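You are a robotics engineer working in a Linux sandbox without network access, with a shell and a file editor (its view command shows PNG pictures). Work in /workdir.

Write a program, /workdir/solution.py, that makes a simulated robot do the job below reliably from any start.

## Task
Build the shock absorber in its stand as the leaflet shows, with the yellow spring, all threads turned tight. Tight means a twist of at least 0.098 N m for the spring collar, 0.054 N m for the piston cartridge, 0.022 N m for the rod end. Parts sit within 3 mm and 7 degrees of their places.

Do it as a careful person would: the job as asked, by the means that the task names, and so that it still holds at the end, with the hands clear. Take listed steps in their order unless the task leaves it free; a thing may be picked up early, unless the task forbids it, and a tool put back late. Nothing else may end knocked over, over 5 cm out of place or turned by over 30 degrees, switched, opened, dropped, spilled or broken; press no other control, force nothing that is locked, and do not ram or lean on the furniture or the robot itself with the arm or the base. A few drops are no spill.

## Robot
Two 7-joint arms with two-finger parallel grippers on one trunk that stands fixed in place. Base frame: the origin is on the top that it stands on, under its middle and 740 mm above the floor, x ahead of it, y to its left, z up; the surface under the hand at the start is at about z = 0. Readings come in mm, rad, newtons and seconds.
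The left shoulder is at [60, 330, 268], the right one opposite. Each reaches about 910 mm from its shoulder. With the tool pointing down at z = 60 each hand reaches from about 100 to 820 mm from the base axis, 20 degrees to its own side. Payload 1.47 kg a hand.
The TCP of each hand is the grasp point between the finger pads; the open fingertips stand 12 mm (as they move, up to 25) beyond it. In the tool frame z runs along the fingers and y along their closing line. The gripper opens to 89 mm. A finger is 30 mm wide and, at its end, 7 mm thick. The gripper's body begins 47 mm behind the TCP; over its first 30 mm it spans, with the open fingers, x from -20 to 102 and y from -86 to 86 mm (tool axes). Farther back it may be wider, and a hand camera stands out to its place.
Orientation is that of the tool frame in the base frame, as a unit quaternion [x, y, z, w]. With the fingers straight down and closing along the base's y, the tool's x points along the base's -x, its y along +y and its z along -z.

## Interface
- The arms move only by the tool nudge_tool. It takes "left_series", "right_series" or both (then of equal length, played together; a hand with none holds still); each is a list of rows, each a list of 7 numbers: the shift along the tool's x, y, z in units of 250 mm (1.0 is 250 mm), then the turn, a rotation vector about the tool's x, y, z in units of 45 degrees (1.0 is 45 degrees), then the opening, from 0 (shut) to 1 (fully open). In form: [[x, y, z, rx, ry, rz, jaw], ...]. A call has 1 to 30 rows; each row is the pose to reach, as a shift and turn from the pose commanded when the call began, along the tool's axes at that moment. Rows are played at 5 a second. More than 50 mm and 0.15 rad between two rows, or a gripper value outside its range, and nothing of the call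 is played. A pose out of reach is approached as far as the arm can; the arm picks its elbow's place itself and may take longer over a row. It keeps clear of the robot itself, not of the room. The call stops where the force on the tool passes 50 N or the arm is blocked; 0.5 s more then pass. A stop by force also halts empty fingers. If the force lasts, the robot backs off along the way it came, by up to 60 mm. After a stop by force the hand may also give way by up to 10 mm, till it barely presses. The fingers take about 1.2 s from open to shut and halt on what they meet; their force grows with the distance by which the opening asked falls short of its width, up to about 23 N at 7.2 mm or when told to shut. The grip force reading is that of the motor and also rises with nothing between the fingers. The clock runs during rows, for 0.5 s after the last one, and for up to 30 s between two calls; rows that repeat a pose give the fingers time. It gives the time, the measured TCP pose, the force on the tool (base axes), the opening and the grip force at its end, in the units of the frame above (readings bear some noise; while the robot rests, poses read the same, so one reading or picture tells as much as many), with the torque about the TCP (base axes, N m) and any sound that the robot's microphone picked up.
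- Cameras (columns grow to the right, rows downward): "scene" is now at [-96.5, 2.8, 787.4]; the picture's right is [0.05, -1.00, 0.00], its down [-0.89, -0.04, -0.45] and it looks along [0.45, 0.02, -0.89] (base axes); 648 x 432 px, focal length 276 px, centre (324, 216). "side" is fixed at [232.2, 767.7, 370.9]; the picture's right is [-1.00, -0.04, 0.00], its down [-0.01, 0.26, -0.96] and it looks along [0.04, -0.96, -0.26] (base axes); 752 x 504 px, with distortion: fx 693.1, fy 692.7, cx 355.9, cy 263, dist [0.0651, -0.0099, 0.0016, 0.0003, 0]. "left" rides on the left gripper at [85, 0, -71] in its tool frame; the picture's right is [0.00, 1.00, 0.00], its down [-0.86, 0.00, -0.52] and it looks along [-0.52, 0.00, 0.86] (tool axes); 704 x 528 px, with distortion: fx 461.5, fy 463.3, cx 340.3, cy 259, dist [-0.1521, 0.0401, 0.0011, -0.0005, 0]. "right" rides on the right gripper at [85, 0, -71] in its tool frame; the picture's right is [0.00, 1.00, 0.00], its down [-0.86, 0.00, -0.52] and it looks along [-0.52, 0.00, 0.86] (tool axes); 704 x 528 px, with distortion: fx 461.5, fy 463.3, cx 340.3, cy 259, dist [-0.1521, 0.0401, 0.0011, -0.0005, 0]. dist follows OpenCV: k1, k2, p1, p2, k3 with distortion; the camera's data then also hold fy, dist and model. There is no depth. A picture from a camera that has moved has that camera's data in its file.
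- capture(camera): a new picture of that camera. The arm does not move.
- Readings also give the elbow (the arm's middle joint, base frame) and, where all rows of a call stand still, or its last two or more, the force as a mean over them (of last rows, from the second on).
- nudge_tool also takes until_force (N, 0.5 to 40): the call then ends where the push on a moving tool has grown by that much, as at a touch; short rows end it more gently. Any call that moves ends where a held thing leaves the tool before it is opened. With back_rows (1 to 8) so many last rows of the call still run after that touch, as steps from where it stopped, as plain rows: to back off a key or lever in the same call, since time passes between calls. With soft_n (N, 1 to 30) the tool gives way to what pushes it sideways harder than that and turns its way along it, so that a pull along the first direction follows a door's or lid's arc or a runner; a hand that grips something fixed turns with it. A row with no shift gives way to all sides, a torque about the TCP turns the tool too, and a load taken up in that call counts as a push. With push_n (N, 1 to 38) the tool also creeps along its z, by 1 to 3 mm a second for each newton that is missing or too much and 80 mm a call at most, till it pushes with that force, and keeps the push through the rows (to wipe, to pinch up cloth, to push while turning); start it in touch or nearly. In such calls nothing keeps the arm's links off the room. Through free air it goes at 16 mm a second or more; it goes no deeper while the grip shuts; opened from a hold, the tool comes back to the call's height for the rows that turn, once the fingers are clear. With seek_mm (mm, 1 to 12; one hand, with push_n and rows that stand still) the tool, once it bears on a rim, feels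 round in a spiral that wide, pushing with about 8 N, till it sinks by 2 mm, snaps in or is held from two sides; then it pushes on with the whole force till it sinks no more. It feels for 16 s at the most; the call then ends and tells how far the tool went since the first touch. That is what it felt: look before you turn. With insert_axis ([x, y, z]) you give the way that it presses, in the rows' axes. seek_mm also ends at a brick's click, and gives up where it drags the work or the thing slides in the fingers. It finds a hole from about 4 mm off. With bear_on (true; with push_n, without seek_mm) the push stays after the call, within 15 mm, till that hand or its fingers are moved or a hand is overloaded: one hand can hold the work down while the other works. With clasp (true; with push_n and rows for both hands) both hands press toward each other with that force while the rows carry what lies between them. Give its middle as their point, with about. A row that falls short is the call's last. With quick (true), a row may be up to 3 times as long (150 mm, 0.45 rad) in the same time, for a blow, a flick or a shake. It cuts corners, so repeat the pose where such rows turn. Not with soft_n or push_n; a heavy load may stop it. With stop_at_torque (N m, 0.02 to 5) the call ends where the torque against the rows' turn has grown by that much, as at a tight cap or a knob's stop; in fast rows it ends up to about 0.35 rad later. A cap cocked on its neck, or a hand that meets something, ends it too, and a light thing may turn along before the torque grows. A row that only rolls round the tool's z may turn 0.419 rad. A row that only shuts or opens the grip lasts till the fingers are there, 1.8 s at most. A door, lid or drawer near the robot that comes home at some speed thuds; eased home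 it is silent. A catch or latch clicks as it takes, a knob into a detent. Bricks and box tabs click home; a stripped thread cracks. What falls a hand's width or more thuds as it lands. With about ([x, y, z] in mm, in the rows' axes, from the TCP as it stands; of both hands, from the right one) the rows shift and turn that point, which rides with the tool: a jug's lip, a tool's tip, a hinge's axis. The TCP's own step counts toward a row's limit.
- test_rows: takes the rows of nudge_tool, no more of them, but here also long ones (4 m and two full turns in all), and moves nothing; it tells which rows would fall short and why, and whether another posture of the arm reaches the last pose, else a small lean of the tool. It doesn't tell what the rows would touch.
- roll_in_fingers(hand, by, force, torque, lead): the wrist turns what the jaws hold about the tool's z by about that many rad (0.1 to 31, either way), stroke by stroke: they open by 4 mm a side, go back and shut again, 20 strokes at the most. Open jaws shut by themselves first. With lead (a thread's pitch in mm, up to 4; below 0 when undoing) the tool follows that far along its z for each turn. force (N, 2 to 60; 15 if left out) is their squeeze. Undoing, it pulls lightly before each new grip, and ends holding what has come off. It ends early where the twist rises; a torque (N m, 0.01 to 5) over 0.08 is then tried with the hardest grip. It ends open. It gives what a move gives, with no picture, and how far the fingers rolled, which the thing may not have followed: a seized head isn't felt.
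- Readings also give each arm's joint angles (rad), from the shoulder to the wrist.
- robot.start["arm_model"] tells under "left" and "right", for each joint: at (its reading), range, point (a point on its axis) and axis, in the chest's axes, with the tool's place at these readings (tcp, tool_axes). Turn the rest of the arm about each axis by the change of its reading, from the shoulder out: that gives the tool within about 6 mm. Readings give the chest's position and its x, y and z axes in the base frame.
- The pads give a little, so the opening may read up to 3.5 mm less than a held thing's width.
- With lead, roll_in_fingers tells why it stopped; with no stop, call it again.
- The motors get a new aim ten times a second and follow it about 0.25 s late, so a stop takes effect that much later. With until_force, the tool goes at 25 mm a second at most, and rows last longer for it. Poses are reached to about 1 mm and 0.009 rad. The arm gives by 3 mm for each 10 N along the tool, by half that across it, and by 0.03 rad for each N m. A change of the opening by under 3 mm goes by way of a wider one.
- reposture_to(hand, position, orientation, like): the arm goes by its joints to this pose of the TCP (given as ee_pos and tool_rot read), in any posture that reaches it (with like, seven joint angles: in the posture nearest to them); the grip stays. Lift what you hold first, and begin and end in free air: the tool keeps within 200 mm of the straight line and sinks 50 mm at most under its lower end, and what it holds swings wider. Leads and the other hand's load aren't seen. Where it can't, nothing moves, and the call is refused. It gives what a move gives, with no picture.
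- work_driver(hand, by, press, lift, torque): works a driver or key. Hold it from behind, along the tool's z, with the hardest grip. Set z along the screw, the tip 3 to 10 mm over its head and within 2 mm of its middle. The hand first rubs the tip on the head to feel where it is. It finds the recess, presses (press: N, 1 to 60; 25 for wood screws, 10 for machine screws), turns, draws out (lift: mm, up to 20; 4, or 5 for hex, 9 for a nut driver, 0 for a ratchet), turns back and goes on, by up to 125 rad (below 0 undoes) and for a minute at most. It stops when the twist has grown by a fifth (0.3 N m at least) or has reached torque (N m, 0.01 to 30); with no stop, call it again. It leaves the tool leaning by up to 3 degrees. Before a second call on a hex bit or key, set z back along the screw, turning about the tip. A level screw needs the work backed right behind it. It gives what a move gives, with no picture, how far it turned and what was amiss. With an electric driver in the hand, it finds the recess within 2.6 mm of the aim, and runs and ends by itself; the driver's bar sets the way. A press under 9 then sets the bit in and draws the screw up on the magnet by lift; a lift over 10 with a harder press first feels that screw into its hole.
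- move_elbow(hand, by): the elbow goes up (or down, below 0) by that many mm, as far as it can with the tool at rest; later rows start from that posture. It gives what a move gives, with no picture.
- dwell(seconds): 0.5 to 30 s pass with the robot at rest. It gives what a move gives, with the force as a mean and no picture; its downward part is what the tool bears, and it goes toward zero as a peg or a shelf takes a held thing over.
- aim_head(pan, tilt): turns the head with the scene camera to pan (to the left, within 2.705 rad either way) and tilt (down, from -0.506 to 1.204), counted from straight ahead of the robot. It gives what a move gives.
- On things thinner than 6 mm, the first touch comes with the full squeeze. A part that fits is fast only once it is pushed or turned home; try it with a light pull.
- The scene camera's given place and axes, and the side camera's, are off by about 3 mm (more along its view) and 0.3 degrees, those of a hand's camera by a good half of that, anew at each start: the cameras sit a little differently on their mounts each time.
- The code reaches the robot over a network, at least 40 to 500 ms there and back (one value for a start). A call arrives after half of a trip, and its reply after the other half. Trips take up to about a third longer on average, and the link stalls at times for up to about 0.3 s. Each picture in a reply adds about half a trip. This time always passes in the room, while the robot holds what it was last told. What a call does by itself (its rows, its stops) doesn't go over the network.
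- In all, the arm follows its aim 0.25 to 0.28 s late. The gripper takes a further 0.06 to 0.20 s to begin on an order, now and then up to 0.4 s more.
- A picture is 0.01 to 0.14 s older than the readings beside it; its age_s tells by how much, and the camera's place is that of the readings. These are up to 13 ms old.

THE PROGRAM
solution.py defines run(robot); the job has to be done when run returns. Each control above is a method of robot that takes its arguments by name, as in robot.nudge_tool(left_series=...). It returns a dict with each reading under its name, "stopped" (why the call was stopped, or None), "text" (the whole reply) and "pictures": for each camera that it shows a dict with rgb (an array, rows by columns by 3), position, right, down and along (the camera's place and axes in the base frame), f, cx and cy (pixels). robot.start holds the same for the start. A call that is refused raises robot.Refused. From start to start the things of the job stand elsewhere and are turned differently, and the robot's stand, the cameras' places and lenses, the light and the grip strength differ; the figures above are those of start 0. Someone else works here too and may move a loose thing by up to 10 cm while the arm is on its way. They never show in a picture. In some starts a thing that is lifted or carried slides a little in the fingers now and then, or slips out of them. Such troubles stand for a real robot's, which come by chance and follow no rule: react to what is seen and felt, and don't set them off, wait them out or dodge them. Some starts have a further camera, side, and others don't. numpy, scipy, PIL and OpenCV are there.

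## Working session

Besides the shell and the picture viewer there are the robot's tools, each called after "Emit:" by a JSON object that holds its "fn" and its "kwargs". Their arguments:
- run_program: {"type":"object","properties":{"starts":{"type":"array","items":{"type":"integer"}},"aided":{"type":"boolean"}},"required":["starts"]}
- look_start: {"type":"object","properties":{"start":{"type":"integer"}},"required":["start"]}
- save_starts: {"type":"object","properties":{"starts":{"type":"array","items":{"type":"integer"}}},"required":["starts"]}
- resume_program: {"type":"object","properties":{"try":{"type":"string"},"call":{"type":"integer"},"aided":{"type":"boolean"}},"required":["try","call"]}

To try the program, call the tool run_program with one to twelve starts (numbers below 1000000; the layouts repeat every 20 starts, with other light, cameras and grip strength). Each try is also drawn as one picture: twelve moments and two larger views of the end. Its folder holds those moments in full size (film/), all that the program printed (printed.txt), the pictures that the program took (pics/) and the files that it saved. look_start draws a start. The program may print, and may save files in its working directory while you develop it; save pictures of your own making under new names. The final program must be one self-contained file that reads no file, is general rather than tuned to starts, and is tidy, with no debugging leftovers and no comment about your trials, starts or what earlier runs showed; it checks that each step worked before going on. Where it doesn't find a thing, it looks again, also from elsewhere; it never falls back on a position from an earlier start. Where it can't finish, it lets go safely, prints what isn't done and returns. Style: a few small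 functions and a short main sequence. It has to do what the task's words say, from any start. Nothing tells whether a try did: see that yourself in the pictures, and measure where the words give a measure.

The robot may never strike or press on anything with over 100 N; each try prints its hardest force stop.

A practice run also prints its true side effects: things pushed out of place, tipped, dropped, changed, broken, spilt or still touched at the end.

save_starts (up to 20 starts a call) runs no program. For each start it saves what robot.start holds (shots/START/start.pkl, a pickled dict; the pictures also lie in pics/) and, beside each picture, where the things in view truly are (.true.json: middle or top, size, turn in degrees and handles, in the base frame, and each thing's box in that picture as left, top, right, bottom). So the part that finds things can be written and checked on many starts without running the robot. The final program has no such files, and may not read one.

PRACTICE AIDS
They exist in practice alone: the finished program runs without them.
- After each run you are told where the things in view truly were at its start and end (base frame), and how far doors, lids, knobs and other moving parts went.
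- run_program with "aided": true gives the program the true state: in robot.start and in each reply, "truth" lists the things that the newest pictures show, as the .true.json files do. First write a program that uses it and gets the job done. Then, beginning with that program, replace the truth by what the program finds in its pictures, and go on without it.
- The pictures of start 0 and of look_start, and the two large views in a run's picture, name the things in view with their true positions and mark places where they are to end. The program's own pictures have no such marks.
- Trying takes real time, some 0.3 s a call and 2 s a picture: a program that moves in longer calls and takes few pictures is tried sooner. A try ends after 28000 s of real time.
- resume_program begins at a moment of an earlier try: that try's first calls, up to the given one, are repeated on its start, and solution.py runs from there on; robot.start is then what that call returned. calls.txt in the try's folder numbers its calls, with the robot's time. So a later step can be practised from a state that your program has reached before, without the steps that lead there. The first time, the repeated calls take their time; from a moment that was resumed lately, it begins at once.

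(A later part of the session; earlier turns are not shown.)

```bash
cd /workdir && cat src/d_fit.py src/d_parts.py src/e_cell.py
```

```text
# ---------------------------------------------------------------- fitting shapes to pictures

Piece = namedtuple("Piece", "radius low high bore frame", defaults=(0.0, np.eye(4)))


def circle(radius, height):
    """Points on a level circle, and its tangents there."""
    angles = np.linspace(0, 2 * np.pi, int(4 * radius) + 6, endpoint=False)
    cos, sin = np.cos(angles), np.sin(angles)
    return np.c_[radius * cos, radius * sin, height + 0 * cos], np.c_[-sin, cos, 0 * cos]


def line(start, end):
    way = np.subtract(end, start)
    count = int(np.linalg.norm(way) / 1.3) + 1
    return start + np.outer((np.arange(count) + 0.5) / count, way), np.tile(way / np.linalg.norm(way), (count, 1))


def joined(curves):
    return [np.vstack(column) for column in zip(*curves)]


class Shape:
    """A rigid thing made of round pieces."""

    def __init__(self, pieces):
        self.pieces = pieces

    def solids(self, pose):
        return [cylinder(pose @ piece.frame, *piece[:4]) for piece in self.pieces]

    def contour(self, eye):
        """The rims and side lines that an eye at that place may see: points and tangents."""
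        curves = []
        for radius, low, high, bore, frame in self.pieces:
            x, y, _ = apply(inv(frame), eye)
            own = [circle(r, z) for r in (radius, bore) if r for z in (low, high)]
            for side in np.arctan2(y, x) + np.array([-1, 1]) * np.arccos(min(radius / np.hypot(x, y), 1)):
                own.append(line(*grid([radius * np.cos(side)], [radius * np.sin(side)], [low, high])))
            curves += [(apply(frame, points), tangents @ frame[:3, :3].T) for points, tangents in own]
        return joined(curves)

    def slopes(self, view, pose):
        return view.slopes()


def edge_profiles(shape, pose, view, frame, others, reach):
    """Across each visible point of the contour: where edges lie (in half pixels), and how far it moves with the shape."""
    points, tangents = shape.contour(apply(inv(pose), view.pose[:3, 3]))
    points, tangents = apply(pose, points), tangents @ pose[:3, :3].T
    pixels = view.project(points)
    ahead = view.project(points + tangents) - pixels
    length = np.linalg.norm(ahead, axis=1)
    keep = view.sees(points, [*shape.solids(pose), *others]) & (length > 0.15 * length.max())
    points, pixels, ahead = points[keep], pixels[keep], ahead[keep] / length[keep, None]
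    across = ahead[:, ::-1] * [-1, 1]
    axes = frame[:3, :3].T
    moves = [0.1 * axis for axis in axes] + [np.radians(0.1) * np.cross(axis, points - frame[:3, 3]) for axis in axes]
    gains = np.stack([20 * ((view.project(points + move) - pixels) * across).sum(1) for move in moves], 1)

    spots = pixels[:, None] + np.arange(-reach, reach + 1)[:, None] / 2 * across[:, None]
    spots = spots + np.array([-1.2, 0, 1.2])[:, None, None, None] * ahead[:, None]
    dx, dy = [np.nan_to_num(read_pixels(slope, spots)).mean(0) for slope in shape.slopes(view, pose)]
    steep, sideways = [np.sqrt(((dx * way[:, 0, None, None] + dy * way[:, 1, None, None]) ** 2).mean(-1)) for way in (across, ahead)]
    peak = (steep > np.roll(steep, 1, 1)) & (steep >= np.roll(steep, -1, 1)) & (steep > 2 * sideways)
    peak[:, [0, -1]] = False
    return peak * steep ** 2 / (steep ** 2 + 0.03 ** 2), gains


def climb(edges, gains, changes, prior, widths):
    """Pulls each trial change of pose onto the nearest edges; gives the best one and the share of the contour on edges."""
    ticks = np.arange(edges.shape[1]) - edges.shape[1] // 2
    rows = np.arange(len(edges))
    for width in widths:
        mass, moment = [gaussian_filter1d(e, width, mode="constant") * width * 2.5 for e in (edges, edges * ticks)]
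        for _ in range(3):
            moved = changes @ gains.T
            columns = np.clip(np.rint(moved).astype(int), ticks[0], ticks[-1]) - ticks[0]
            weights = np.minimum(mass[rows, columns], 1)
            aims = moment[rows, columns] / (mass[rows, columns] + 1e-6) + moved - ticks[columns]
            pulls = weights[:, None] * gains.T / (4 * width) ** 2
            changes = np.linalg.solve(pulls @ gains + np.diag(prior[1]), pulls @ aims[..., None] + (prior[0] * prior[1])[:, None])[..., 0]
    best = np.argmax(weights.sum(1) - 2 * ((changes - prior[0]) ** 2 @ prior[1]))
    return changes[best], weights[best].mean()


def fit(shape, pose, views, frame, spread, others=()):
    """The pose near the given one at which the shape's contour lies on edges, and the share of it that does.

    spread tells how far off the pose may be, along and about the axes of the frame (mm and degrees).
    """
    spread, total = np.maximum(spread, 1e-3), np.zeros(6)
    for trials, reach, widths in [(60, 48, (5, 3, 2)), (1, 10, (2, 1.5))]:
        edges, gains = joined(edge_profiles(shape, pose, view, frame, others, reach) for view in views)
        if len(edges) < 20:
            return pose, 0.0
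        changes = np.random.default_rng(0).normal(size=(trials, 6)) * spread * (np.arange(trials) > 0)[:, None]
        change, share = climb(edges, gains, changes, (-total, spread ** -2.0), widths)
        motion = frame @ shift(change[:3]) @ swing(np.radians(change[3:])) @ inv(frame)
        pose, frame, total = motion @ pose, motion @ frame, total + change
    return pose, share


# ---------------------------------------------------------------- the parts

Grasp = namedtuple("Grasp", "tool width cost")
ANY_SPIN = range(0, 360, 15)


def surface(pieces):
    return np.vstack([apply(piece.frame, circle(piece.radius, z)[0][::3]) for piece in pieces
                      for z in np.linspace(piece.low, piece.high, int((piece.high - piece.low) / 8) + 2)])


class Part(Shape):
    """A part of the shock absorber; its pose is None while it is not known.

    bands: where along its axis the fingers may take it. gate: the height of its foot where it meets a close fit.
    seat: that height once it is built in. play: how far above its seat its thread begins. torque: what that needs.
    """

    def __init__(self, name, colour, pieces, bands, gate, seat, play=0.0, torque=0.0, painted=slice(None)):
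        super().__init__(pieces)
        self.name, self.colour, self.bands = name, colour, bands
        self.gate, self.seat, self.play, self.torque = gate, seat, play, torque
        self.round = all(np.allclose(piece.frame, np.eye(4)) for piece in pieces)
        self.pose = self.height = None
        self.spin, self.tight = 0.0, False
        self.cloud, self.paint = surface(pieces), surface(pieces[painted])
        self.length = self.cloud[:, 2].max()

    @property
    def place(self):
        """Its pose on the shock absorber's axis."""
        return shift(0, 0, self.height) @ turn("z", self.spin)

    @property
    def done(self):
        return self.height is not None and abs(self.height - self.seat) < (1.5 * self.tight if self.torque else 2.5)

    def solids(self, pose=None):
        return super().solids(self.pose if pose is None else pose)

    @cached_property
    def grasps(self):
        """The ways to hold it: the tool's pose in the part's frame, the width held and how poor the hold is."""
        grasps = []
        for low, high, width, spins in self.bands:
            band = grid([0], [0], np.linspace(low, high, 30))
            hand = [box(np.eye(4), *corners) for corners in gripper_boxes(width + 1.5)]
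            for pitch, x, z in [*grid(range(-165, 181, 15), [0, -6, 6, -11, 11], [8, 14, 18.5, 20.7, 22.4]), (180, 0, 23.7)]:
                tool = shift(0, 0, (low + high) / 2) @ turn("y", pitch) @ DOWN @ shift(-x, 0, -z)
                on_pad = apply(inv(tool), band)
                held = (high - low) * np.mean((np.abs(on_pad[:, 0]) < 14.5) & (np.abs(on_pad[:, 2] - 5.3) < 19.3))
                cost = max(8 - held, 0) / 3 + abs(x) / 10 + abs(z - 14) / 25
                tools = [turn("z", spin) @ tool for spin in spins]
                if held > 2.6 and gap(hand, apply(inv(tools[0]), self.cloud)) > 0:
                    grasps.append([Grasp(tool, width, cost) for tool in tools])
        return grasps


class Spring(Part):
    """Its outline is that of its coils with the gaps between them filled in."""

    def contour(self, eye):
        points, tangents = super().contour(eye)
        side_shows = ((eye - points) * points)[:, :2].sum(1) > 0
        end_shows = (eye - points)[:, 2] * (points[:, 2] - self.length / 2) > 0
        keep = (side_shows != end_shows) | (tangents[:, 2] != 0)
        return points[keep], tangents[keep]

    def slopes(self, view, pose):
        return image_slopes(0.5 * np.nan_to_num(view.colour(self.colour)))


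def make_parts():
    crosswise = turn("y", 90)
    return [
        Part("shock body", "red", [Piece(6, -3.35, 3.35, 0, shift(0, 0, 6.6) @ crosswise), Piece(11.7, 15.5, 25.6), Piece(9.1, 25.6, 76, 7.9)],
             [(15.5, 25.6, 23.4, ANY_SPIN), (56, 76, 18.2, ANY_SPIN)], gate=32, seat=13, painted=slice(2)),
        Part("spring collar", "blue", [Piece(14.2, 0.15, 7.85, 9.9)], [(0.5, 7.5, 28.2, ANY_SPIN)], gate=89, seat=39, play=3, torque=0.098),
        Part("piston cartridge", "gold", [Piece(7.45, 0.6, 3.5), Piece(1.9, 3.5, 12), Piece(7.4, 12, 15.9), Piece(9.9, 15.9, 27.9), Piece(1.9, 27.9, 66.6)],
             [(16.5, 27.5, 19.8, ANY_SPIN)], gate=89, seat=73, play=3, torque=0.054, painted=slice(3, 4)),
        Part("bump stop", "pale", [Piece(6.9, 0.4, 9.6, 2.25)], [(0.5, 9.5, 13.8, ANY_SPIN)], gate=140, seat=101),
        Spring("yellow spring", "yellow", [Piece(12.55, 1, 77)], [(52, 78, 26, ANY_SPIN), (0, 26, 26, ANY_SPIN)], gate=101, seat=47),
        Part("spring cup", "dark", [Piece(10.75, 0.8, 4.7, 2.3), Piece(13.9, 4.7, 10.6, 2.3)],
             [(4.7, 10.6, 27.8, ANY_SPIN), (0.8, 4.7, 21.5, ANY_SPIN)], gate=140, seat=121),
        Part("rod end", "dark", [Piece(5.3, 0.3, 12.1, 2.5), Piece(7.25, -3.45, 3.45, 2.9, shift(0, 0, 18.1) @ crosswise)],
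             [(14, 22, 14.5, [0, 180]), (1, 11, 10.6, [90, 270]), (1, 11, 10.6, [0, 180])], gate=140, seat=132, play=5, torque=0.022),
    ]


# ---------------------------------------------------------------- the work place

WALL = -655.0
STAND_TOP = 31.5
STAND_PLACE = shift(-30, 0, 0)
LABEL = grid([-86], np.linspace(-42, 42, 7), [BOARD_TOP])
PEGS = [(-45, 110, 7.5, 23), (-45, -110, 12.5, 21), (40, -110, 10, 18), (40, -185, 14, 88), (35.5, 110, 2, 13), (35.5, 185, 2, 13)]


def viewpoint(target, distance, bearing, slope):
    """The tool pose from which the hand's camera looks at the target, that many degrees downward."""
    tool = turn("zy", bearing, slope - 59) @ DOWN
    camera = tool @ CAMERA_MOUNT
    return shift(target - distance * camera[:3, 2] - camera[:3, 3]) @ tool


def upright(x, y, radius, height):
    return cylinder(shift(x, y, 0), radius, 0, height)


class Cell:
    """The robot, and what it knows of the things around it."""

    def __init__(self, robot):
        self.robot, self.reply = robot, robot.start
        self.arms = []
        self.arms += [Arm(self, "left"), Arm(self, "right")]
        self.parts = make_parts()
        self.board = self.stand = self.leaflet = self.axis = None
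        self.tried = []
        self.shoulders = [solid for arm in self.arms for solid in
                          (upright(*arm.pivots[0, :2], 58, 330), upright(*arm.pivots[0, :2], 66, 25))]

    def call(self, name, **arguments):
        try:
            self.reply = {**self.reply, **getattr(self.robot, name)(**arguments)}
        except self.robot.Refused as refusal:
            raise NoWay(f"{name} was refused: {refusal}")
        for arm in self.arms:
            if arm.load:
                arm.load.pose = arm.pose @ arm.hold
                if arm.read("grip_width") < 2:
                    part, arm.load, arm.aim = arm.load, None, arm.pose
                    part.pose = None
                    raise Trouble(f"the {part.name} slipped out of the fingers")
        return self.reply

    def other(self, arm):
        return self.arms[arm is self.arms[0]]

    def fixtures(self):
        """The solids that stay where they are; until they have been seen, all the room just above the top."""
        top, wall = (200, -590) if self.board is None else (0, self.board[1, 3] + WALL)
        pole = shift(-5, 0, 110) @ turn("y", -14)
        solids = [lambda points: np.minimum(points[..., 2] - top, points[..., 1] - wall),
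                  upright(5, 0, 52, 40), box(np.eye(4), (-30, -28, 0), (35, 28, 112)), box(np.eye(4), (0, -28, 78), (78, 28, 112)),
                  cylinder(pole, 20, 0, 100), cylinder(pole, 45, 100, 700)]
        if self.board is not None:
            solids += [box(self.board, (-100, -240, 0), (100, 240, BOARD_TOP)),
                       box(self.stand, (-35, -45, 0), (35, 45, STAND_TOP)), box(self.stand, (-41, -51, 0), (41, 51, 16)),
                       box(self.leaflet @ turn("y", -np.degrees(LEAFLET_SLOPE)), (0, -212, -150), (330, 212, 0))]
            solids += [upright(*apply(self.board, (x, y, 0))[:2], radius, height) for x, y, radius, height in PEGS]
        return solids

    def things(self, but=()):
        """The solids of the parts whose places are known."""
        return [solid for part in self.parts if part.pose is not None and part not in but for solid in part.solids()]

    def solids(self, arm, but=()):
        """All that the arm has to keep clear of."""
        return self.fixtures() + self.things([arm.load, *but]) + self.other(arm).solids()

    @property
    def built(self):
        return [part for part in self.parts if part.height is not None]

    @property
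    def mouth(self):
        """The height of the top of what stands so far."""
        return max([STAND_TOP] + [part.height + part.pieces[-1].high for part in self.built])

    def lowest(self, part, tool, width):
        """How low the part's foot can be brought on the stand, with the hand at that pose in the part's frame."""
        tool = turn("z", np.degrees(np.arctan2(tool[0, 1], tool[1, 1]))) @ tool
        hand = [box(tool, *corners) for corners in gripper_boxes(width)]
        points = np.vstack([grid([-30, 0, 30], [-40, 0, 40], [STAND_TOP])] + [apply(other.place, other.cloud) for other in self.built if other is not part])
        heights = np.arange(part.seat + part.play, self.mouth + 3, 2)
        blocked = gap(hand, points - heights[:, None, None] * UP) < 0.4
        return heights[blocked].max() + 2 if blocked.any() else heights[0]

    def capture(self, arm):
        return View(self.call("capture", camera=arm.side)["pictures"][arm.side], arm)

    def look(self, arm, target, distance, bearing, slope):
        """A view of the target from as near to the wished viewpoint as the arm can get, or None."""
        changes = grid([0, 50], [0, 20, -20, 40, -40], [0, -15, 15], [0, 0.2])
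        changes = changes[np.argsort(np.abs(changes) @ [1 / 50, 1 / 25, 1 / 14, 6])]
        poses = [viewpoint(target + aside * distance * np.array([0.7, -0.7 * arm.sign, 0]), distance + farther,
                           bearing + swung, slope + steeper) for farther, swung, steeper, aside in changes]
        for chunk in np.array_split(np.array(poses), [1, 12]):
            joints, strain = arm.postures(chunk)
            for pose in chunk[(strain < 2) & (arm.room(joints, self.solids(arm)) > 25)]:
                with suppress(NoWay):
                    arm.go(pose)
                    arm.slide(pose)
                    return self.capture(arm)
        return None

    def watch(self, arm, points, count, slopes, but=()):
        """Views of the points from so many different sides, chosen to show as many of them as can be."""
        options, points = grid([190, 250], range(0, 360, 15), slopes), points[::len(points) // 50 + 1]
        poses = np.array([viewpoint(points.mean(0), *option) for option in options])
        cameras = poses @ arm.mount
        joints, strain = arm.postures(poses)
        sights = points[:, None] + np.geomspace(0.01, 0.9, 30)[:, None] * (cameras[:, None, None, :3, 3] - points[:, None])
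        hidden = (gap(self.solids(arm, but), sights) < 0).mean(1)
        costs = np.where(arm.room(joints, self.solids(arm)) > 18, strain + 5 * hidden + options[:, 0] / 100, np.inf)
        costs += np.abs(joints - arm.joints).max(1) / 10
        views = []
        for _ in range(count + 6):
            best = costs.argmin()
            if len(views) == count or not np.isfinite(costs[best]):
                break
            costs[best] = np.inf
            with suppress(NoWay):
                arm.go(poses[best])
                arm.slide(poses[best])
                views.append(self.capture(arm))
                costs += 4 * np.maximum(0, 1 - angle(cameras[:, :3, 2], cameras[best, :3, 2]) / 60)
        return views


def close_views(cell, points, slopes, but):
    """Three or more views of the points, by the nearer hand or else by both."""
    views = []
    for arm in sorted(cell.arms, key=lambda arm: np.linalg.norm(arm.pose[:3, 3] - points[0])):
        if len(views) < 3:
            cell.other(arm).park()
            arm.grip(FULL_OPENING)
            views += cell.watch(arm, points, 3, slopes, but)
    if len(views) < 2:
        raise NoWay("no hand can get near enough for a close look")
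    return views


def find_fixtures(cell):
    """Finds the board and the leaflet with the head's camera."""
    for arm in cell.arms:
        arm.park()
    for pan, tilt in [(0, 1.1), (0.3, 1.0), (-0.3, 1.0), (0, 0.8)]:
        cell.call("aim_head", pan=pan, tilt=tilt)
        view = View(cell.call("capture", camera="scene")["pictures"]["scene"])
        board = find_board(view)
        leaflet = None if board is None else find_leaflet([view], board @ shift(200, 0, 0), (90, 200, 30))
        if leaflet is not None:
            cell.board, cell.stand, cell.leaflet = board, board @ STAND_PLACE, leaflet
            return
    raise Trouble("the board and the leaflet are not to be seen")


def circle_label(cell, arm):
    """Views of the board's label from all round."""
    label = apply(cell.board, LABEL.mean(0))
    views = [cell.look(arm, label, 240, arm.sign * bearing, slope) for bearing, slope in [(-10, 55), (65, 62), (140, 75), (215, 72)]]
    return [view for view in views if view]


def sweep(cell, arm, wider=0):
    """Views of all that lies on the arm's side of the top, and in its middle."""
    x, y = cell.board[:2, 3]
    spots = [(0, 180, 260, 65), (-130, 20, 180, 78), (-130, 180, 110, 75), (70, 190, 30, 72), (70, 20, 5, 65)]
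    if wider:
        spots += [(0, 60, 40, 50), (-60, 100, 200, 50), (-130, 180 + wider, 150, 60), (0, 180 + wider, 90, 60), (130, 180 + wider, 45, 60)]
    cell.other(arm).park()
    arm.grip(FULL_OPENING)
    views = [cell.look(arm, np.array([max(x + ahead, 130), y + arm.sign * aside, 0]), 350, arm.sign * bearing, slope)
             for ahead, aside, bearing, slope in spots]
    return [view for view in views if view]


def from_above(view, spot, half):
    """The board around the spot as it looks from straight above, at 4 pixels to the mm."""
    ticks = np.arange(-half, half, 0.25)
    return np.nan_to_num(view.sample(view.rgb[..., 1].copy(), spot + grid(ticks, ticks, [0]))).reshape(len(ticks), -1)


def calibrate(cell, views):
    """Finds how the hands' cameras sit on their mounts, so that all views agree on the letters of the label."""
    spots, sightings = apply(cell.board, LABEL), []
    for index, spot in enumerate(spots):
        seeing = [view for view in views if view.sees(spot + grid([-9, 7], [-9, 9], [1]), cell.fixtures()).all()]
        seeing.sort(key=lambda view: np.linalg.norm(view.pose[:3, 3] - spot - [0, 0, 200]))
        for view in seeing:
            match = cv2.matchTemplate(from_above(view, spot, 15), from_above(seeing[0], spot, 7), cv2.TM_CCOEFF_NORMED)
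            _, likeness, _, (y, x) = cv2.minMaxLoc(cv2.resize(match, None, fx=5, fy=5, interpolation=cv2.INTER_CUBIC))
            if likeness > 0.8:
                sightings.append((view, index, view.project(spot + [(x - 2) / 20 - 8, (y - 2) / 20 - 8, 0])))

    def misses(values):
        for arm, error in zip(cell.arms, values[:12].reshape(2, 6)):
            arm.mount = CAMERA_MOUNT @ shift(error[:3]) @ swing(error[3:] / 250)
        places = spots + np.c_[values[12:].reshape(-1, 2), np.zeros(len(spots))]
        return np.hstack([view.project(places[index]) - pixel for view, index, pixel in sightings] + [np.tile([0.15, 0.15, 0.05, 0.2, 0.2, 0.2], 2) * values[:12], 0.01 * values[12:]])

    values = np.zeros(12 + 2 * len(spots))
    for loss in ("soft_l1", "cauchy"):
        values = least_squares(misses, values, loss=loss, f_scale=0.5).x
    misses(values)
    return len(sightings)


class StandTop(Shape):
    """The edges of the stand's top and of the recess in it."""

    def contour(self, eye):
        sides = [line((x * 35, -38, STAND_TOP), (x * 35, 38, STAND_TOP)) for x in (-1, 1)]
        ends = [line((-28, y * 45, STAND_TOP), (28, y * 45, STAND_TOP)) for y in (-1, 1)]
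        return joined([(points[::3], tangents[::3]) for points, tangents in sides + ends] + [circle(12.5, STAND_TOP)])


def mat_colour(cell, views):
    spots = apply(cell.board, grid(np.linspace(-70, 80, 12), np.r_[-220:-70:15, 80:230:15], [BOARD_TOP]))
    return np.nanmedian(np.vstack([view.sample(view.rgb, spots)[view.sample(view.fingers, spots) == 0] for view in views]), axis=0)


def get_ready(cell):
    """Finds the fixtures, calibrates the hands' cameras and gives views of the whole work place."""
    find_fixtures(cell)
    views = []
    for arm in cell.arms:
        views += circle_label(cell, arm) + sweep(cell, arm)
        arm.park()
    for spread in (6, 3):
        cell.stand, share = fit(StandTop([]), cell.stand, views, cell.stand, [spread, spread, 0, 0, 0, 1.5])
        cell.board = cell.stand @ inv(STAND_PLACE)
        if spread > 3:
            calibrate(cell, views)
    cell.axis = cell.stand
    leaflet = find_leaflet(views, cell.leaflet, (20, 20, 3))
    cell.leaflet = cell.leaflet if leaflet is None else leaflet
    for arm in cell.arms:
        arm.mat = mat_colour(cell, [view for view in views if view.arm is arm])
    return views
```

```bash
cd /workdir && cat src/f_find.py src/g_handle.py
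```

```text
# ---------------------------------------------------------------- finding the parts

def stand_out(cell, view, part):
    """How well each pixel is the middle of a patch that has the part's colour and about its size."""
    depth = np.linalg.norm(view.on_level(view.centre, 15)[0] - view.pose[:3, 3])
    size = np.ptp(part.paint, axis=0).max() * view.focal[0] / min(depth, 450)
    colour = view.colour(part.colour)
    if part.colour in ("pale", "dark"):
        holders = [(x, y, radius + 3, BOARD_TOP, height + 1) for x, y, radius, height in PEGS] + [(-30, 0, 14, STAND_TOP, STAND_TOP)]
        stand, top = [view.outline([apply(cell.stand, grid([-x, x], [-y, y], z))]) for x, y, z in
                      [(42, 52, [BOARD_TOP, STAND_TOP]), (34, 44, [STAND_TOP])]]
        colour = colour * (1 - stand + top) * (1 - view.outline(apply(cell.board @ shift(x, y, 0), surface([Piece(*sizes)])) for x, y, *sizes in holders))
    inner, outer = [cv2.blur(np.nan_to_num(colour), (int(width) | 1,) * 2) for width in (0.5 * min(size, 60), 2.4 * size)]
    return inner - outer + 0 * colour


def likely_spots(cell, part, views, middle, half, count):
    """The places around the middle at which most views show the part's colour."""
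    size = np.ptp(part.paint, axis=0)
    step = size[:2].min() / 3.5
    spots = grid(*[np.arange(m - h, m + h, step) for m, h in zip(middle, half)], np.arange(4, part.length + STAND_TOP, 1.5 * step))
    maps = [stand_out(cell, view, part) for view in views]
    votes = (np.array([view.sample(image, chunk) for view, image in zip(views, maps)]) for chunk in np.array_split(spots, len(spots) // 20000 + 1))
    scores = np.hstack([np.nansum(vote, 0) / (np.isfinite(vote).sum(0) + 1.5) for vote in votes])
    order = np.argsort(-scores)[:6000]
    spots = spots[order[scores[order] > 0.1]]
    spots = spots[gap(cell.fixtures() + cell.shoulders + cell.things(but=[part]), spots[:, None]) > 2]
    found = []
    while len(spots) and len(found) < count:
        found.append(spots[0])
        spots = spots[np.linalg.norm(spots - spots[0], axis=1) > 0.8 * size.max() + 12]
    return found


def contrast(part, poses, views, ground, blur=1.5):
    """For each pose: how much more of the part's colour lies just inside its outline than just outside.

    A pose in which it does not rest on the ground gets less.
    """
    points = carry(poses, part.paint[::len(part.paint) // 90 + 1])
    ways = circle(1.7, 0)[0][:, :2] / 1.7
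    steps = []
    for view in views:
        pixels = np.float32(view.project(points))
        outline = np.take_along_axis(pixels, (pixels @ np.float32(ways.T)).argmax(1)[..., None], 1)
        offsets = np.array([-2, -0.8, 0.8, 2])[:, None, None, None] * blur * ways * view.focal / np.linalg.norm(view.pose[:3, 3] - points[0, 0])
        shown = read_pixels(view.colour(part.colour), outline + offsets)
        steps.append(shown[:2].mean(0) - shown[2:].mean(0))
    share = np.nansum(steps, (0, 2)) / (np.isfinite(steps).sum((0, 2)) + 0.3 * np.isnan(steps).sum((0, 2)))
    return share - 0.03 * (np.abs(gap(ground, carry(poses, part.cloud[::2]))).clip(1.5, 15) - 1.5)


def trial_poses(part, spot, views, ground):
    """Some different poses in which the part fits the patch of colour at the spot, and their contrasts."""
    rng = np.random.default_rng(0)
    middle = shift(0, 0, np.ptp(part.paint[:, 2]) / 2 + part.paint[:, 2].min())
    ways = np.vstack([grid([0, 45, 90, 135], [0, 180], [0]), grid(range(0, 360, 45), [35, 90, 145], [0])])
    poses = np.array([shift(spot) @ turn("zyz", *way) for way in ways])
    freedom = np.where(ways[:, 1:2] % 180 == 0, [0, 0, 0.3], 0.3)[:, None]
    for scale in np.geomspace(1, 0.1, 12):
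        noise = rng.normal(size=(2, len(ways), 20, 3)) * scale * (np.arange(20) > 0)[:, None]
        moves = np.tile(np.eye(4), (len(ways), 20, 1, 1))
        moves[..., :3, :3] = Rotation.from_rotvec((noise[0] * freedom).reshape(-1, 3)).as_matrix().reshape(-1, 20, 3, 3)
        moves[..., :3, 3] = noise[1] * (np.ptp(part.paint, axis=0) + 10) / 6
        trials = poses[:, None] @ moves
        scores = contrast(part, trials.reshape(-1, 4, 4) @ inv(middle), views, ground, 1 + 2.5 * scale).reshape(len(ways), -1)
        poses = trials[np.arange(len(ways)), scores.argmax(1)]
    chosen = []
    for score, pose in sorted(zip(scores.max(1), poses @ inv(middle)), key=lambda pair: -pair[0] - 0.05 * (abs(pair[1][2, 2]) > 0.999)):
        if all(angle(pose[:3, 2], other[:3, 2]) > 25 or not (part.round or abs(pose[:3, 0] @ other[:3, 0]) > 0.9) for _, other in chosen):
            chosen.append((score, pose))
    return chosen[:5]


def fit_resting(part, pose, views, others, slack=1.0):
    """Fits the part to the views; if it is all but upright or upside down, it is taken to be just that."""
    middle = shift(0, 0, part.paint[:, 2].mean())
    spin = 0 if part.round else 8 * slack
    if abs(pose[2, 2]) < 0.9999:
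        pose, share = fit(part, pose, views, pose @ middle, [1.2 * slack] * 3 + [5 * slack] * 2 + [spin], others)
    if abs(pose[2, 2]) > np.cos(np.radians(6)):
        level = along(np.zeros(3), np.sign(pose[2, 2]) * pose[:3, 2])
        pose = shift((pose @ middle)[:3, 3]) @ inv(level) @ shift(-(pose @ middle)[:3, 3]) @ pose
        pose, share = fit(part, pose, views, pose @ middle, [1.2 * slack] * 3 + [0, 0, spin], others)
    return pose, share


def judge(part, pose, views, others):
    """The pose fitted to the views, after how well it agrees with them."""
    pose, share = fit_resting(part, pose, views, others)
    return share + contrast(part, pose[None], views, others)[0], pose


def search(cell, part, views, middle, half):
    """Where the views show the like of the part within half of the middle: scores and poses, the best first."""
    others = cell.fixtures() + cell.shoulders + cell.things(but=[part])
    finds = []
    for spot in likely_spots(cell, part, views, middle, half, 5):
        seeing = [view for view in views if view.sees(spot + grid([-5, 5], [-5, 5], [4]), others).mean() > 0.7]
        seeing = sorted(seeing, key=lambda view: np.linalg.norm(view.pose[:3, 3] - spot))[:5]
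        if len(seeing) > 1:
            trials = trial_poses(part, spot, seeing, [solid for solid in others if solid(spot) < part.length + 30])
            judged = [judge(part, pose, seeing, others) for score, pose in trials if score > max(0.1, trials[0][0] - 0.25)]
            finds += sorted(judged, key=lambda find: -find[0])[:1]
    return sorted(finds, key=lambda find: -find[0])


def survey(cell, part, views, wider=0):
    """The poses anywhere on the top in which the part may lie, the most likely first."""
    finds = search(cell, part, views, cell.stand[:2, 3], np.add((260, 370), wider))
    print("survey", part.name, [(round(s, 2), p[:3, 3].round().tolist()) for s, p in finds])  # DEV
    poses = []
    for score, pose in finds:
        if score > 0.5 and all(np.linalg.norm((pose - other) @ [0, 0, part.length / 2, 1]) > 20 for other in poses):
            poses.append(pose)
    return poses


def find_parts(cell, views):
    for part in cell.parts:
        part.pose = next(iter(survey(cell, part, views)), None)


def look_closely(cell, part, guess):
    """The part's pose from close views of the guess, or None if they don't show it."""
    part.pose, finds = guess, []
    with suppress(NoWay):
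        views = close_views(cell, apply(guess, part.cloud), (35, 50, 65), but=[part])
        finds = search(cell, part, views, apply(guess, part.paint).mean(0)[:2], (25, 25))
    print("close", part.name, [(round(s, 2), p[:3, 3].round(1).tolist(), round(angle(p[:3, 2], UP))) for s, p in finds[:1]], [round(s, 2) for s, p in finds[1:]], true(cell, part))  # DEV
    if not finds or finds[0][0] < 0.95:
        return None
    pose = finds[0][1]
    return shift(0, 0, np.clip(-gap(cell.fixtures(), apply(pose, part.cloud)), 0, 1)) @ pose


def locate(cell, part):
    """Finds the part where it was last seen, or else in new views of the top."""
    def guesses():
        if part.pose is not None:
            yield part.pose
        for wider in (0, 120):
            yield from survey(cell, part, [view for arm in cell.arms for view in sweep(cell, arm, wider)], wider)[:3]

    for guess in guesses():
        part.pose = look_closely(cell, part, guess)
        if part.pose is not None:
            return
    raise Trouble(f"the {part.name} is not to be seen")


# ---------------------------------------------------------------- taking hold of a part

CLEAR = 14.0
BACK = shift(0, 0, -60)
HAND_OVER_COST = 5.0


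def cheapest(options, further_cost, failure):
    """Of the options (cost, *details), the details that cost least once further_cost(*details) is added."""
    best, least = None, np.inf
    for cost, *details in sorted(options, key=lambda option: option[0]):
        if cost + 0.25 >= least:
            break
        cost += further_cost(*details)
        if cost < least:
            best, least = details, cost
    if best is None:
        raise Trouble(failure)
    return best


def lean(tool):
    """By how many degrees the fingers point away from straight down."""
    return np.degrees(np.arctan2(np.hypot(tool[0, 2], tool[1, 2]), -tool[2, 2]))


@lru_cache(None)
def swept_points(width):
    """Points of the hand, open and shut around that width, and on its way in."""
    wide, shut = gripper_points(round(width + CLEAR)), gripper_points(round(width))
    return np.vstack([wide, shut[shut[:, 2] > 10], wide[::3] - [0, 0, 25], wide[1::3] - [0, 0, 50]])


def effort(arm, tool, width, solids):
    """How hard it is for the arm to bring its hand in to that pose: more where that was tried, infinite where it can't."""
    points = apply(tool, swept_points(width))
    near = [solid for solid in solids + arm.cell.shoulders if solid(tool[:3, 3]) < 250]
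    if gap(near, points[:200]) < 0.7 or gap(near, points) < 0.7:
        return np.inf
    joints, strain = arm.postures(tool)
    before, reached = arm.refine((tool @ BACK)[None], joints, ease=0, rounds=10)
    if strain[0] > 2.5 or not reached[0] or gap(solids, *arm.links(np.vstack([joints, before]))).min() < 18:
        return np.inf
    tried = sum(np.linalg.norm((tool - old)[:3, 3]) < 25 and np.linalg.norm((tool - old)[:3, :3]) < 0.9 for old in arm.cell.tried)
    return strain[0] + max(0, 6 - gap(near, points + 6 * UP)) / 2 + 0.7 * tried


def putting_cost(cell, part, grasp):
    """How awkward it is to build the part in with that grasp; infinite where it can't be done."""
    if lean(grasp.tool) > (31 if grasp.tool[2, 0] < 0 else 61):
        return np.inf
    height = cell.lowest(part, grasp.tool, grasp.width)
    short = height > part.seat + part.play
    return np.inf if short and height > cell.mouth - 8 else lean(grasp.tool) / 20 + short


def in_line(tool, slack=1e-3):
    """Whether a hand at that pose in a part's frame holds it from above, along its axis."""
    return lean(tool) < 2.5 * slack and np.hypot(*(tool @ shift(0, 0, 14))[:2, 3]) < slack


def second_grasps(cell, part, first, width):
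    """The options (cost, grasp) for a hand that takes the part over along its axis from a hand at the pose first."""
    giver = [box(first, *corners) for corners in gripper_boxes(width) + gripper_boxes(width + CLEAR)[:6]]
    options = []
    for ways in part.grasps:
        if in_line(ways[0].tool) and np.isfinite(putting_cost(cell, part, ways[0])):
            for grasp in ways[::max(1, len(ways) // 8)]:
                room = gap(giver, apply(grasp.tool, swept_points(grasp.width)))
                options += [(grasp.cost + max(0, 8 - room) / 3, grasp)] * int(room > 1.2)
    return options


def plan_grasp(cell, part):
    """The arm and the grasp with which to take the part; of a part with like ends, also which is to be its foot."""
    @lru_cache(None)
    def sequel(kind):
        grasp = part.grasps[kind][0]
        direct = putting_cost(cell, part, grasp) if loose else 0.0
        if np.isfinite(direct):
            return direct
        return min([direct] + [HAND_OVER_COST + cost for cost, _ in second_grasps(cell, part, grasp.tool, grasp.width)])

    def least_sequel(grasp):
        return min(lean(grasp.tool) / 20, HAND_OVER_COST)

    def further_cost(arm, pose, kind, grasp):
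        cost = effort(arm, pose @ grasp.tool, grasp.width, solids)
        return cost if np.isinf(cost) else cost + sequel(kind) - least_sequel(grasp)

    loose, solids = part.height is None, cell.fixtures() + cell.things(but=[part])
    flipped = part.pose @ shift(0, 0, part.length + part.pieces[0].low) @ DOWN
    options = []
    for pose in [part.pose] + [flipped] * (loose and len(part.pieces) == 1):
        for kind, ways in enumerate(part.grasps):
            for grasp in ways if loose or in_line(ways[0].tool) else []:
                tool = pose @ grasp.tool
                if lean(tool) < 66:
                    cost = grasp.cost + lean(tool) / 20 + least_sequel(grasp)
                    options += [(cost - arm.sign * tool[1, 3] / 600, arm, pose, kind, grasp) for arm in cell.arms]
    arm, part.pose, _, grasp = cheapest(options, further_cost, f"no way to take the {part.name}")
    return arm, grasp


def close_on(arm, part, grasp):
    """Slides the open hand over the part and shuts it."""
    tool = part.pose @ grasp.tool
    entry = tool @ shift(0, 0, -min(45, 29 - apply(inv(tool), apply(part.pose, part.cloud))[:, 2].min()))
    arm.slide(entry, until_force=6)
    arm.settle(entry, 0.8)
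    if not arm.slide(tool, step=4, until_force=5):
        raise Trouble(f"the hand met something on its way to the {part.name}")
    arm.settle(tool)
    hold = inv(grasp.tool)
    hold[[0, 2], 3] = (inv(arm.pose) @ part.pose)[[0, 2], 3]
    if abs(arm.grip(0) - grasp.width) > 2:
        raise Trouble(f"the fingers did not close on the {part.name}")
    arm.load, arm.hold, arm.width = part, hold, grasp.width


def let_go(arm):
    """Opens the fingers and draws them back."""
    arm.load = None
    arm.grip(arm.read("grip_width") + CLEAR)
    arm.slide(arm.aim @ BACK, until_force=10)


def approach(cell, part):
    """Brings an open hand to just short of the part; gives the arm and its grasp."""
    arm, grasp = plan_grasp(cell, part)
    cell.tried.append(part.pose @ grasp.tool)
    cell.other(arm).park()
    arm.grip(grasp.width + CLEAR)
    arm.go(part.pose @ grasp.tool @ BACK)
    arm.slide(arm.aim)
    print("approach", part.name, arm.side, 'pitch', round(lean(grasp.tool)), 'lean', round(lean(arm.aim)), 'in tool', inv(grasp.tool)[:3, 3], grasp.width, round(grasp.cost, 2))  # DEV
    return arm, grasp


def pick(cell, part):
    """Picks the loose part up, after a last look that it has not been moved; gives the arm that holds it."""
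    arm, grasp = approach(cell, part)
    views, others = [cell.capture(arm)], cell.fixtures() + cell.things(but=[part])
    pose, share = fit(part, part.pose, views, shift(part.pose[:3, 3]), [1.5, 1.5, 0, 0, 0, 0], others)
    print("last look", round(share, 2), round(contrast(part, pose[None], views, others)[0], 2), (pose - part.pose)[:3, 3])  # DEV
    if share + contrast(part, pose[None], views, others)[0] < 0.55 or np.linalg.norm((pose - part.pose)[:3, 3]) > 3:
        raise Trouble(f"the {part.name} is no longer where it was")
    close_on(arm, part, grasp)
    state(arm, 'closed')  # DEV
    arm.slide(shift(0, 0, 25) @ arm.aim, step=8)
    arm.slide(shift(0, 0, 55) @ arm.aim)
    return arm if np.isfinite(putting_cost(cell, part, grasp)) else hand_over(cell, arm)


def set_down(cell, arm):
    """Puts the held part down on a free spot of the board."""
    arm.slide(shift(0, 0, 50) @ arm.aim, until_force=10)
    tool = turn("z", -15 * arm.sign) @ DOWN
    depth = max(apply(arm.hold, arm.load.cloud)[:, 2].max(), fingertip(arm.width))
    spots = apply(cell.board, grid([-60, -30, 0, 30, 60], arm.sign * np.arange(60, 220, 20), [BOARD_TOP]))
    spot = spots[gap(cell.solids(arm), spots[:, None] + 45 * UP).argmax()]
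    arm.go(shift(spot + (depth + 30) * UP) @ tool)
    arm.slide(shift(spot + (depth - 10) * UP) @ tool, step=2, until_force=3)
    let_go(arm)


def clear_hands(cell):
    """Frees both hands safely, wherever they are, and takes them to their places of rest."""
    for arm in sorted(cell.arms, key=lambda arm: arm.load is not None):
        for escape in [(0, 0, 0), -60 * arm.aim[:3, 2], (0, 0, 60), (0, 60 * arm.sign, 0)]:
            with suppress(Trouble):
                arm.slide(shift(escape) @ arm.aim, until_force=5)
                if arm.load:
                    set_down(cell, arm)
                if arm.opening < FULL_OPENING:
                    let_go(arm)
                arm.park()
                break


def measure_hold(arm, views):
    """Finds how the part really sits in the fingers; it may have slid in them."""
    part, frame, others = arm.load, arm.pose @ shift(0, 0, 12), arm.cell.solids(arm)
    slack = np.array([2.5, 0.2, 2.5, 0.7 if part.round else 2, 4, 4 * (not part.round)])
    slid = [fit(part, frame @ turn("y", pitch) @ inv(frame) @ part.pose, views, frame, slack * [2, 1, 2, 1, 1.5, 1], others)[0] for pitch in (-12, 0, 12)]
    trials = [fit(part, pose, views, frame, slack, others) for pose in [part.pose, *slid]]
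    pose, share = trials[np.argmax([share - 0.03 * (index > 0) for index, (_, share) in enumerate(trials)])]
    print("hold", part.name, len(views), [round(t[1], 2) for t in trials], (inv(arm.pose) @ pose @ inv(arm.hold))[:3, 3], Rotation.from_matrix((inv(arm.pose) @ pose @ inv(arm.hold))[:3, :3]).as_rotvec(degrees=True))  # DEV
    if share < 0.2:
        raise Trouble(f"the {part.name} does not sit in the fingers as it should")
    arm.hold, part.pose = inv(arm.pose) @ pose, pose


def hand_over(cell, giver):
    """Passes the part to the other hand, which takes it along its axis; gives that arm."""
    part, taker = giver.load, cell.other(giver)
    first = inv(giver.hold)
    options = []
    for cost, grasp in second_grasps(cell, part, first, giver.width):
        level = inv(along(first[:3, 3], grasp.tool[:3, 2] - first[:3, 2]))
        for spin in range(0, 360, 30):
            pose = shift(350, 0, 260) @ turn("xz", -90 * giver.sign, spin) @ level
            options.append((cost + (lean(pose @ first) + lean(pose @ grasp.tool)) / 60, pose, grasp))

    def further_cost(pose, grasp):
        return effort(giver, pose @ first, giver.width, cell.fixtures()) + effort(taker, pose @ grasp.tool, grasp.width, cell.fixtures())

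    pose, grasp = cheapest(options, further_cost, f"no way to hand the {part.name} over")
    giver.go(pose @ first)
    taker.grip(FULL_OPENING)
    measure_hold(giver, cell.watch(taker, apply(part.pose, part.cloud), 2, (30, 55, 80)) + [cell.capture(giver)])
    taker.grip(grasp.width + CLEAR)
    taker.go(part.pose @ grasp.tool @ BACK)
    close_on(taker, part, grasp)
    let_go(giver)
    giver.park()
    return taker
```

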